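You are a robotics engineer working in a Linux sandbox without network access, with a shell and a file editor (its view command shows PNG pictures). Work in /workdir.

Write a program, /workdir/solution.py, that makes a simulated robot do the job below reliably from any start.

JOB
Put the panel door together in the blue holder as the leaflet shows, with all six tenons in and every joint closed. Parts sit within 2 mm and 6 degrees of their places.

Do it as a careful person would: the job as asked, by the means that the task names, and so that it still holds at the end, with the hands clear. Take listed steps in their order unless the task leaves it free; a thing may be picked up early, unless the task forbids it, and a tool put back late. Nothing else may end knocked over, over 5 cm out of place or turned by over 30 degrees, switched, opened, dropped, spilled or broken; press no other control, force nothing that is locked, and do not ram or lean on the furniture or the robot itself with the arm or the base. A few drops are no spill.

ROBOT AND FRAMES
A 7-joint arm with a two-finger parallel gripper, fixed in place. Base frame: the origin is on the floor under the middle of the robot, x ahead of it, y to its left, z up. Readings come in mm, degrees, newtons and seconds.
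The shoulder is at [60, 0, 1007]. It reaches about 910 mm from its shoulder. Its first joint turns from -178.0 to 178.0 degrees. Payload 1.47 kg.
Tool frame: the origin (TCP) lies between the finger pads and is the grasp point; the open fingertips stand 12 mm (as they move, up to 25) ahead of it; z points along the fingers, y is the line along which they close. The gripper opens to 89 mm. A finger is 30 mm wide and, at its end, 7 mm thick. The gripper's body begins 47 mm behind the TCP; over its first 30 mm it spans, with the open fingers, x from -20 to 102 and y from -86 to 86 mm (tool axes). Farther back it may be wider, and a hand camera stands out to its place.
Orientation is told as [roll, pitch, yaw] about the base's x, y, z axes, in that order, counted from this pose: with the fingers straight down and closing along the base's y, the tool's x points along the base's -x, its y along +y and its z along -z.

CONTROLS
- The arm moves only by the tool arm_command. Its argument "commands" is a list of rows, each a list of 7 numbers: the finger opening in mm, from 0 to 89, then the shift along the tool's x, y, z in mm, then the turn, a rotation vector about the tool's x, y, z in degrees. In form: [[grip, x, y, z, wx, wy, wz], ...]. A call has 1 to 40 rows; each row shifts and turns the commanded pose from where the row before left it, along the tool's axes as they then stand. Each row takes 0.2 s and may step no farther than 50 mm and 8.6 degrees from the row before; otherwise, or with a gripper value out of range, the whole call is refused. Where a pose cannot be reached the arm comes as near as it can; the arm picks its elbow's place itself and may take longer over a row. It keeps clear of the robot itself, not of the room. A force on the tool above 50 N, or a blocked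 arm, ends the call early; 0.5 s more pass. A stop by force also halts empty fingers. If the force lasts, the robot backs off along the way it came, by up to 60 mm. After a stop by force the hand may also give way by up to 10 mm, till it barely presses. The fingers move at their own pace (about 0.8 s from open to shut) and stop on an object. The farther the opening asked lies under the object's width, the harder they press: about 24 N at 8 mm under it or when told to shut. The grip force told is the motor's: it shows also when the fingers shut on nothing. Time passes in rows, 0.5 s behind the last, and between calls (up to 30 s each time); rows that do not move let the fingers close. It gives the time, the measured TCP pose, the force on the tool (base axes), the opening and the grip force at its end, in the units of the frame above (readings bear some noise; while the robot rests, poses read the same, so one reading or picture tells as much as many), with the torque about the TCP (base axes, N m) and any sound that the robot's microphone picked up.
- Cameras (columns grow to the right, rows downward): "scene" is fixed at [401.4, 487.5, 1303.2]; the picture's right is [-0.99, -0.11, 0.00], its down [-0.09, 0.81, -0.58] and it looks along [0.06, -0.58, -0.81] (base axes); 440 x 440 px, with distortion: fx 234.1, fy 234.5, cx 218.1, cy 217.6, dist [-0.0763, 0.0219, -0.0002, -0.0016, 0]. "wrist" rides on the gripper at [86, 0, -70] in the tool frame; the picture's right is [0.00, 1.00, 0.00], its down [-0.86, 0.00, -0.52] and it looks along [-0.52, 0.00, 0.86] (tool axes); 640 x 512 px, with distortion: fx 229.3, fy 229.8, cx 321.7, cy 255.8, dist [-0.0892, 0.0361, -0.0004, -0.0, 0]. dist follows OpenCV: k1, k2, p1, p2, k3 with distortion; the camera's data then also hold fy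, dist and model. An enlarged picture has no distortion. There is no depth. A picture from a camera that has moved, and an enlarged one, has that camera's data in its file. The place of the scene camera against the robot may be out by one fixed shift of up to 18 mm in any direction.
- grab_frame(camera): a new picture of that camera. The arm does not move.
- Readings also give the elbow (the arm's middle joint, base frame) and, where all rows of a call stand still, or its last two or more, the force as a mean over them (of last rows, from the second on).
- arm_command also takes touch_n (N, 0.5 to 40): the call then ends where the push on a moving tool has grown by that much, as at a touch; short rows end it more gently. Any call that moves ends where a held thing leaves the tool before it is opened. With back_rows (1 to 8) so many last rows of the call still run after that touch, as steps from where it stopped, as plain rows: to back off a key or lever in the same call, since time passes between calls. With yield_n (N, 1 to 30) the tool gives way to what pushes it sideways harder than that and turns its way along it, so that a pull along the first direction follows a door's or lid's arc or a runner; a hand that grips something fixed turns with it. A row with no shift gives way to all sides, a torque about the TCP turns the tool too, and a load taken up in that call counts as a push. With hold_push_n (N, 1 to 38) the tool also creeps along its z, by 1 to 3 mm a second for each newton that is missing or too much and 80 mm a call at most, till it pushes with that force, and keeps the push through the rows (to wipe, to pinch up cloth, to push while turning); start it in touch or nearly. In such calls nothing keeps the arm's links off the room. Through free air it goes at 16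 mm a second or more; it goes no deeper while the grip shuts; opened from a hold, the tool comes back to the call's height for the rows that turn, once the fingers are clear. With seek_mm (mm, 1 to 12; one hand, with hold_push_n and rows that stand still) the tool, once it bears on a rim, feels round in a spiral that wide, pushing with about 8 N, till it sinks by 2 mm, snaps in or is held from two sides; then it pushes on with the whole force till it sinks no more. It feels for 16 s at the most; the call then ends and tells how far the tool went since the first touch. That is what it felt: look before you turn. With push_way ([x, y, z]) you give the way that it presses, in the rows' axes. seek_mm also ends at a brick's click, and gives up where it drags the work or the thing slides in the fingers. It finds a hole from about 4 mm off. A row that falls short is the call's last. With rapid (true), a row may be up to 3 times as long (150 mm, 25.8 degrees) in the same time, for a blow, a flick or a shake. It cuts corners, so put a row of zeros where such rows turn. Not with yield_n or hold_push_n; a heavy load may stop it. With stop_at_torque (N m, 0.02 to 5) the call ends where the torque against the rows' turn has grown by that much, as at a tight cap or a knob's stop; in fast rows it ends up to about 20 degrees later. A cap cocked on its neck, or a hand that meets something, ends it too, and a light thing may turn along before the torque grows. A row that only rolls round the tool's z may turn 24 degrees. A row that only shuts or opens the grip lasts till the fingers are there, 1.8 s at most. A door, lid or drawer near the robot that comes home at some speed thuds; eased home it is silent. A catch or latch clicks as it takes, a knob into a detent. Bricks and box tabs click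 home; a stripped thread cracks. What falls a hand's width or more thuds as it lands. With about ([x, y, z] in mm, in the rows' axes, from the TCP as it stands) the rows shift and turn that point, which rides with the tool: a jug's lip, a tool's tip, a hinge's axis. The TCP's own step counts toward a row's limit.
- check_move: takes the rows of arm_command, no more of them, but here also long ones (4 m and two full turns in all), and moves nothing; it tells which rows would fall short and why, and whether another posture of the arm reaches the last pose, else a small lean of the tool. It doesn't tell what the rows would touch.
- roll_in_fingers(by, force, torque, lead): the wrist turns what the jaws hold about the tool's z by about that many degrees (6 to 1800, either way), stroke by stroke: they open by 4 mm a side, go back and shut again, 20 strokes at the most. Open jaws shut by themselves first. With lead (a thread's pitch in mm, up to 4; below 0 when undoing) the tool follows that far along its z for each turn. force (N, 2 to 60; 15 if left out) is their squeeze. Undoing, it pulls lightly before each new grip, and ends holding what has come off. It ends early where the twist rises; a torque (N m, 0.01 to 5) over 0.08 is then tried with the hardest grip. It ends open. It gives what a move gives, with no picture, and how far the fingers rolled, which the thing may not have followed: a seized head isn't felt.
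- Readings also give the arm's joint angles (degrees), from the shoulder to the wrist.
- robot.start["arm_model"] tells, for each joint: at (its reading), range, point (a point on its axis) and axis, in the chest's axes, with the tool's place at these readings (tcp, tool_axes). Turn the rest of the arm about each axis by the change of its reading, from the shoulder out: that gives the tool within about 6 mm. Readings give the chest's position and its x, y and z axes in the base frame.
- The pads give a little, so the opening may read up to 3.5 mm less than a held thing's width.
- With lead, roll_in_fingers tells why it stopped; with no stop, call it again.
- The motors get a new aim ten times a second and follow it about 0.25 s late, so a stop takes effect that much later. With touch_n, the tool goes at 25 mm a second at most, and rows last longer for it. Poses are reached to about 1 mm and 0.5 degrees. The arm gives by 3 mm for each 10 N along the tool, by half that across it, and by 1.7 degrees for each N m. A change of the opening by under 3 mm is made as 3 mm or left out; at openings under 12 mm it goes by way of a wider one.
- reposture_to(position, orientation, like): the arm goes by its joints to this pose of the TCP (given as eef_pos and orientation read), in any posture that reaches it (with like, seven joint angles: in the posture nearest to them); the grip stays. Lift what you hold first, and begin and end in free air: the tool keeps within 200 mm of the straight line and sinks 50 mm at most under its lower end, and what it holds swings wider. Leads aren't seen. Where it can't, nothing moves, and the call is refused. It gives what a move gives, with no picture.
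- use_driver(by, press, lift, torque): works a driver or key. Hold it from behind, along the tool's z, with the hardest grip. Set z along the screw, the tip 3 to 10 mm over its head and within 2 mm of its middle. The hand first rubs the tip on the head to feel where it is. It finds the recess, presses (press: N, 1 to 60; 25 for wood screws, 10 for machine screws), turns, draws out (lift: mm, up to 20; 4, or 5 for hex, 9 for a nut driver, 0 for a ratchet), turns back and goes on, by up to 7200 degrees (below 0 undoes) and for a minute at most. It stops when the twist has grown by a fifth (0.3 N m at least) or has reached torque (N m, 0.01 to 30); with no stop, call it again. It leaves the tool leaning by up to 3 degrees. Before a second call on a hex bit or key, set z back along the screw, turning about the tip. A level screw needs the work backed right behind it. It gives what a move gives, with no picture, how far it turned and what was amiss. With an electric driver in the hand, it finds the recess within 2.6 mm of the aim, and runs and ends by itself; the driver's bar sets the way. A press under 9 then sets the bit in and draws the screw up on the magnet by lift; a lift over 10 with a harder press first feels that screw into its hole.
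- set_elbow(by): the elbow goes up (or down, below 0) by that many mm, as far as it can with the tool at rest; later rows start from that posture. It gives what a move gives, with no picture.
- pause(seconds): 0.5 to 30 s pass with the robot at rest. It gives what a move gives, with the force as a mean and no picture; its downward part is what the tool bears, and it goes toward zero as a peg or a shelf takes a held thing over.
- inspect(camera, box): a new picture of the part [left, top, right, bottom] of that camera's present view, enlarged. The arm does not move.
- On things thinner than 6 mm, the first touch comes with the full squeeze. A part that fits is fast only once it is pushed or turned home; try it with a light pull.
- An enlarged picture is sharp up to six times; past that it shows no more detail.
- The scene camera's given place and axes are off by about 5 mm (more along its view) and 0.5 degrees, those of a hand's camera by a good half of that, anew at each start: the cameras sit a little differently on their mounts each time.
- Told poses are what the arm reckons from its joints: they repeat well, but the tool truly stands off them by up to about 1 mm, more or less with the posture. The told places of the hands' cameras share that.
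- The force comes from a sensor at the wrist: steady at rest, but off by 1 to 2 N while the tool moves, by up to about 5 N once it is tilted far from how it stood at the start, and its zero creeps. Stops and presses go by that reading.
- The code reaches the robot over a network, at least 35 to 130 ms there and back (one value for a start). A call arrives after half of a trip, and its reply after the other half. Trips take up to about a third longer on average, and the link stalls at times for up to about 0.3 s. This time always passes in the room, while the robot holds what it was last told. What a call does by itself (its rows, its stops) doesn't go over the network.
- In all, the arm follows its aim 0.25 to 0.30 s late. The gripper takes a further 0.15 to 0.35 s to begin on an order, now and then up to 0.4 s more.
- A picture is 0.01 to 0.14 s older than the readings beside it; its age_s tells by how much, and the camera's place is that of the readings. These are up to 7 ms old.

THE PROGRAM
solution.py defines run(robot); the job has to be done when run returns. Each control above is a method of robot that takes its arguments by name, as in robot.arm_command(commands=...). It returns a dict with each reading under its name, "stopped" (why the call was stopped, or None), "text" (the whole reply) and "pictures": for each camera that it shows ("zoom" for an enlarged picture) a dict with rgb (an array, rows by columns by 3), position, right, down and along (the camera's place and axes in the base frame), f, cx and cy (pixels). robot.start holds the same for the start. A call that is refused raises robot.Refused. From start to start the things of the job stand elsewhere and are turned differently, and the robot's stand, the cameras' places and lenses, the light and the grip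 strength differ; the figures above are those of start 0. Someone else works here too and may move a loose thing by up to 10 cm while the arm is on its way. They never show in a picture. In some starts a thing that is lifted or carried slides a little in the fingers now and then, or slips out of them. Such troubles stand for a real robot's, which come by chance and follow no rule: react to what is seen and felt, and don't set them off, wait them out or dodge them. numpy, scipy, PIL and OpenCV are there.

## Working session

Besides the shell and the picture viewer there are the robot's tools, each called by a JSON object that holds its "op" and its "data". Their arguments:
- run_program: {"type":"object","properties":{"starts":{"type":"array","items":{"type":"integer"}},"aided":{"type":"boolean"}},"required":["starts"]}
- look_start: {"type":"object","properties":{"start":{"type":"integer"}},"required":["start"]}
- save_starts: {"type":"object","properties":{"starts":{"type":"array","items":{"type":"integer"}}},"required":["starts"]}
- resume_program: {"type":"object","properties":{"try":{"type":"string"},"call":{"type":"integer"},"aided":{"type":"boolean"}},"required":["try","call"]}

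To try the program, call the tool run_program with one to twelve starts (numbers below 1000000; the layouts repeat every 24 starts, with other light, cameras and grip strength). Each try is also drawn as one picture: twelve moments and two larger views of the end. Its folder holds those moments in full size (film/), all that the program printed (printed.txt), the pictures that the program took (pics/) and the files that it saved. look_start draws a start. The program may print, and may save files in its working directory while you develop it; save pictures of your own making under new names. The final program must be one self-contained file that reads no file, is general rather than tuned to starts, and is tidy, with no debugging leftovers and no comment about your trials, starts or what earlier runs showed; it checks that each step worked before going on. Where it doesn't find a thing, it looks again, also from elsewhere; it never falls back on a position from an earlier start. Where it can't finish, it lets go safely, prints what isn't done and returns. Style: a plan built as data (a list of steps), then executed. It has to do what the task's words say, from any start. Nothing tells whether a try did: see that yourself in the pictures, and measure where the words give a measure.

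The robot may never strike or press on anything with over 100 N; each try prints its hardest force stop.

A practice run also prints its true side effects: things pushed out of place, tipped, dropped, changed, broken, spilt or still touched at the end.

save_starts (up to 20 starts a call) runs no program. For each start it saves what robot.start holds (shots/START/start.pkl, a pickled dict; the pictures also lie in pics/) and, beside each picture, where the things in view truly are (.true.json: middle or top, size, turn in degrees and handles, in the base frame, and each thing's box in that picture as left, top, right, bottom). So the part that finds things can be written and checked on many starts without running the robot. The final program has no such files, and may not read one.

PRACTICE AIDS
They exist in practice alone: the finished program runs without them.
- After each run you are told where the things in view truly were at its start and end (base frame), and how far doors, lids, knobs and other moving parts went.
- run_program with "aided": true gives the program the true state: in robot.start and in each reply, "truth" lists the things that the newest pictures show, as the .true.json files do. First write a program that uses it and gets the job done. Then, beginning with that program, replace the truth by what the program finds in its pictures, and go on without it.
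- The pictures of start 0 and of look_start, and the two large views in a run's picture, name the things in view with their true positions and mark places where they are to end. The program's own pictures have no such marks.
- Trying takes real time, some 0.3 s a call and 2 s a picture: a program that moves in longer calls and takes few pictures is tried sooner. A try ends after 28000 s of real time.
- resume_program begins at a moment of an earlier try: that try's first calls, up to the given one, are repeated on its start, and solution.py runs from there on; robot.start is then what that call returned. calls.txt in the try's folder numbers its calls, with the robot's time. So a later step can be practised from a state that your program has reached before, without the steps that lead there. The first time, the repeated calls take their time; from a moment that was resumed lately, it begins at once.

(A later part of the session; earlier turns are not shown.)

View /tmp/m.png

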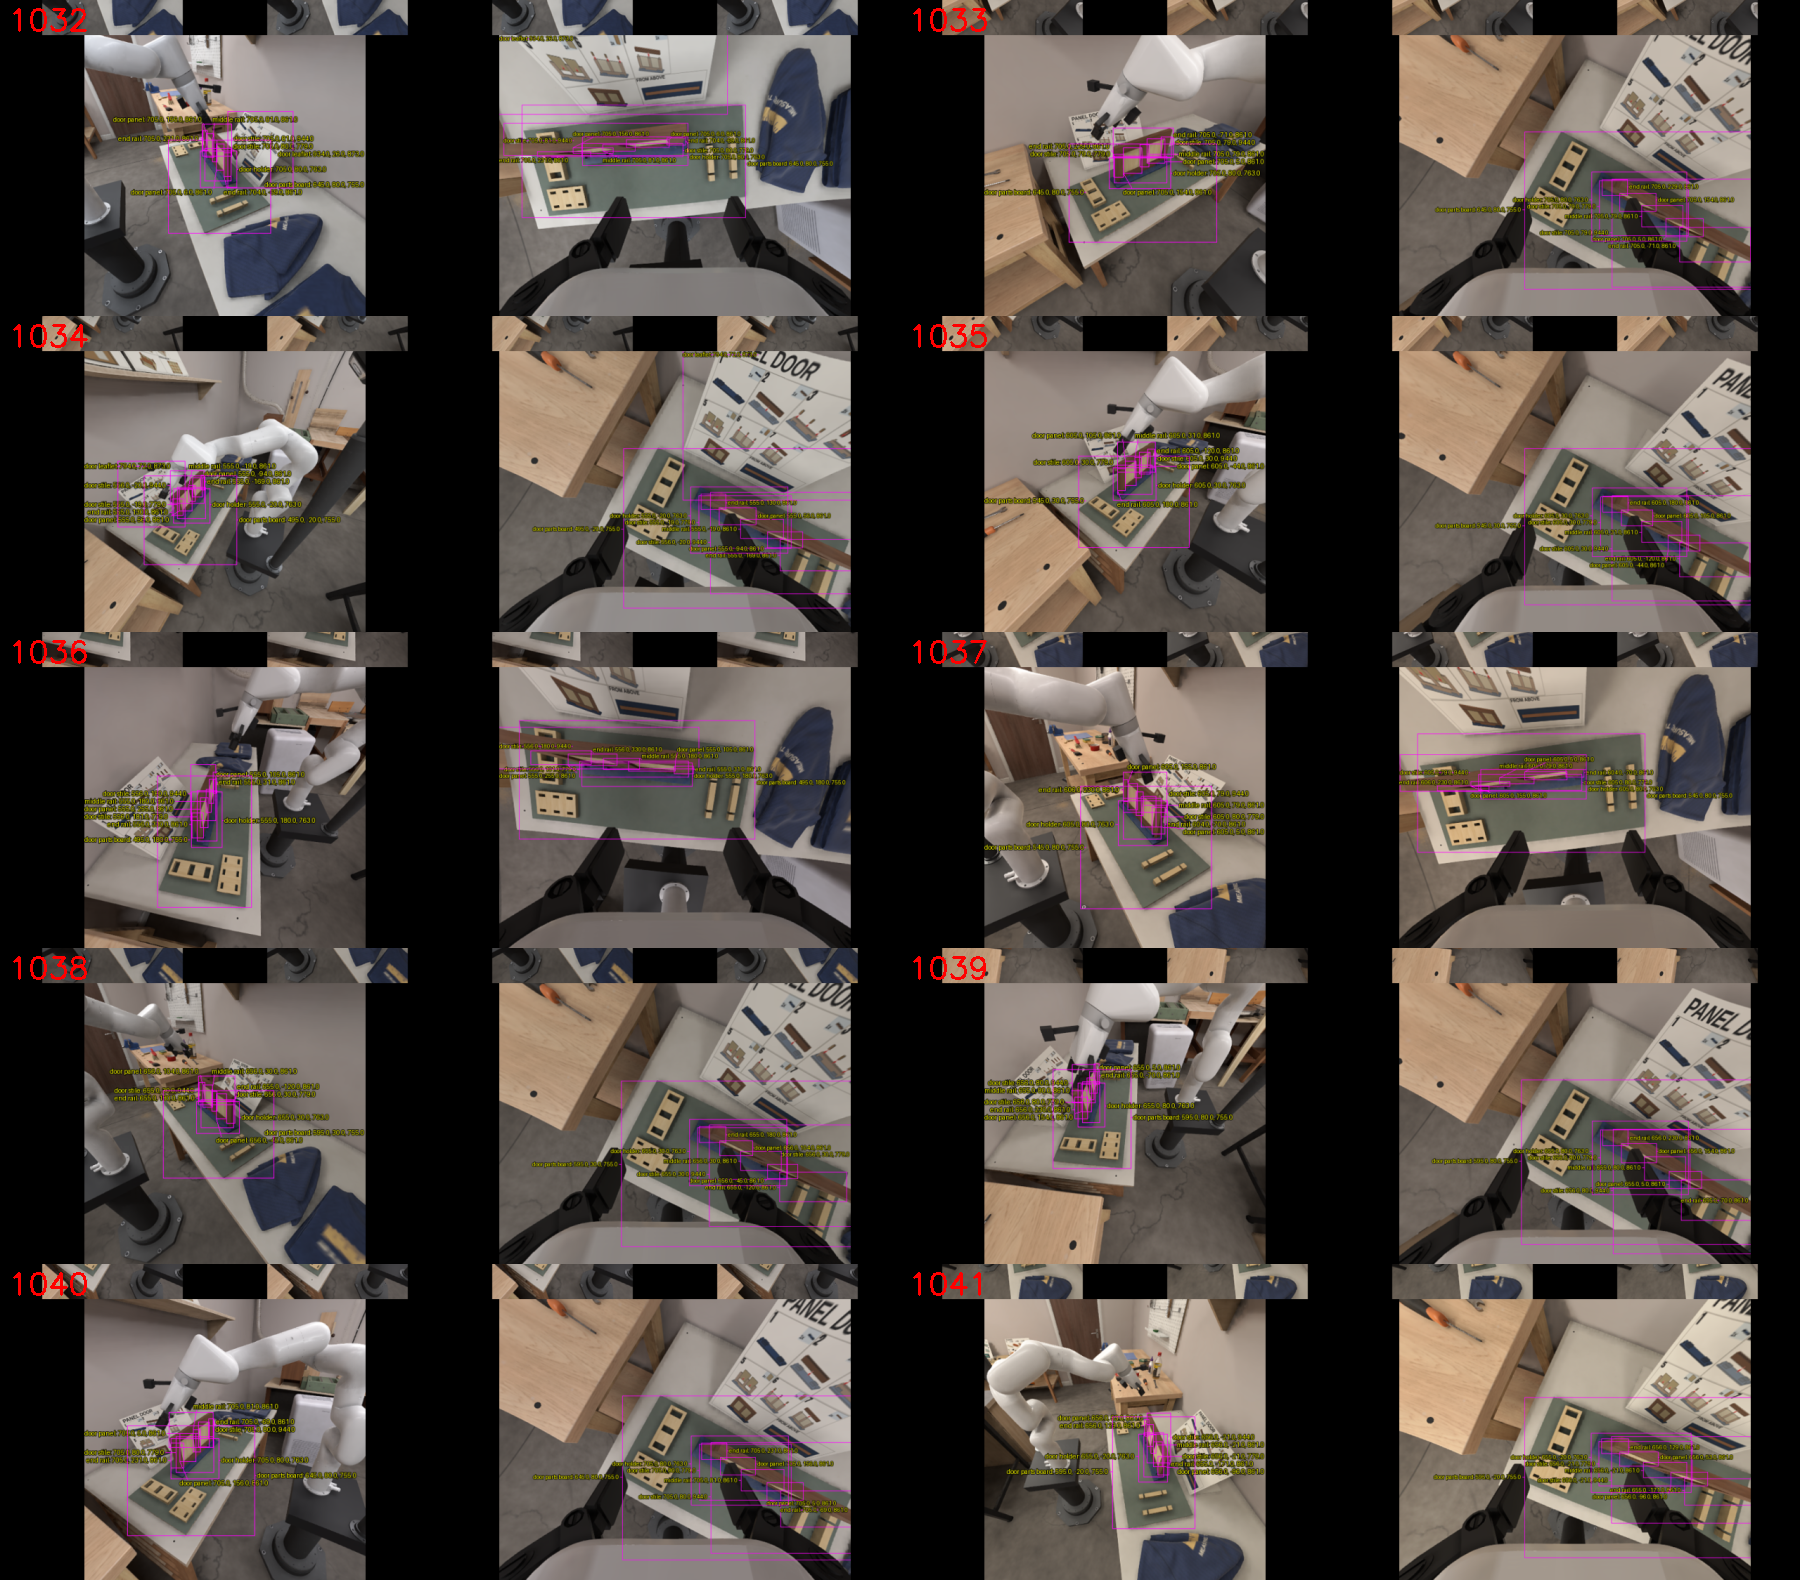

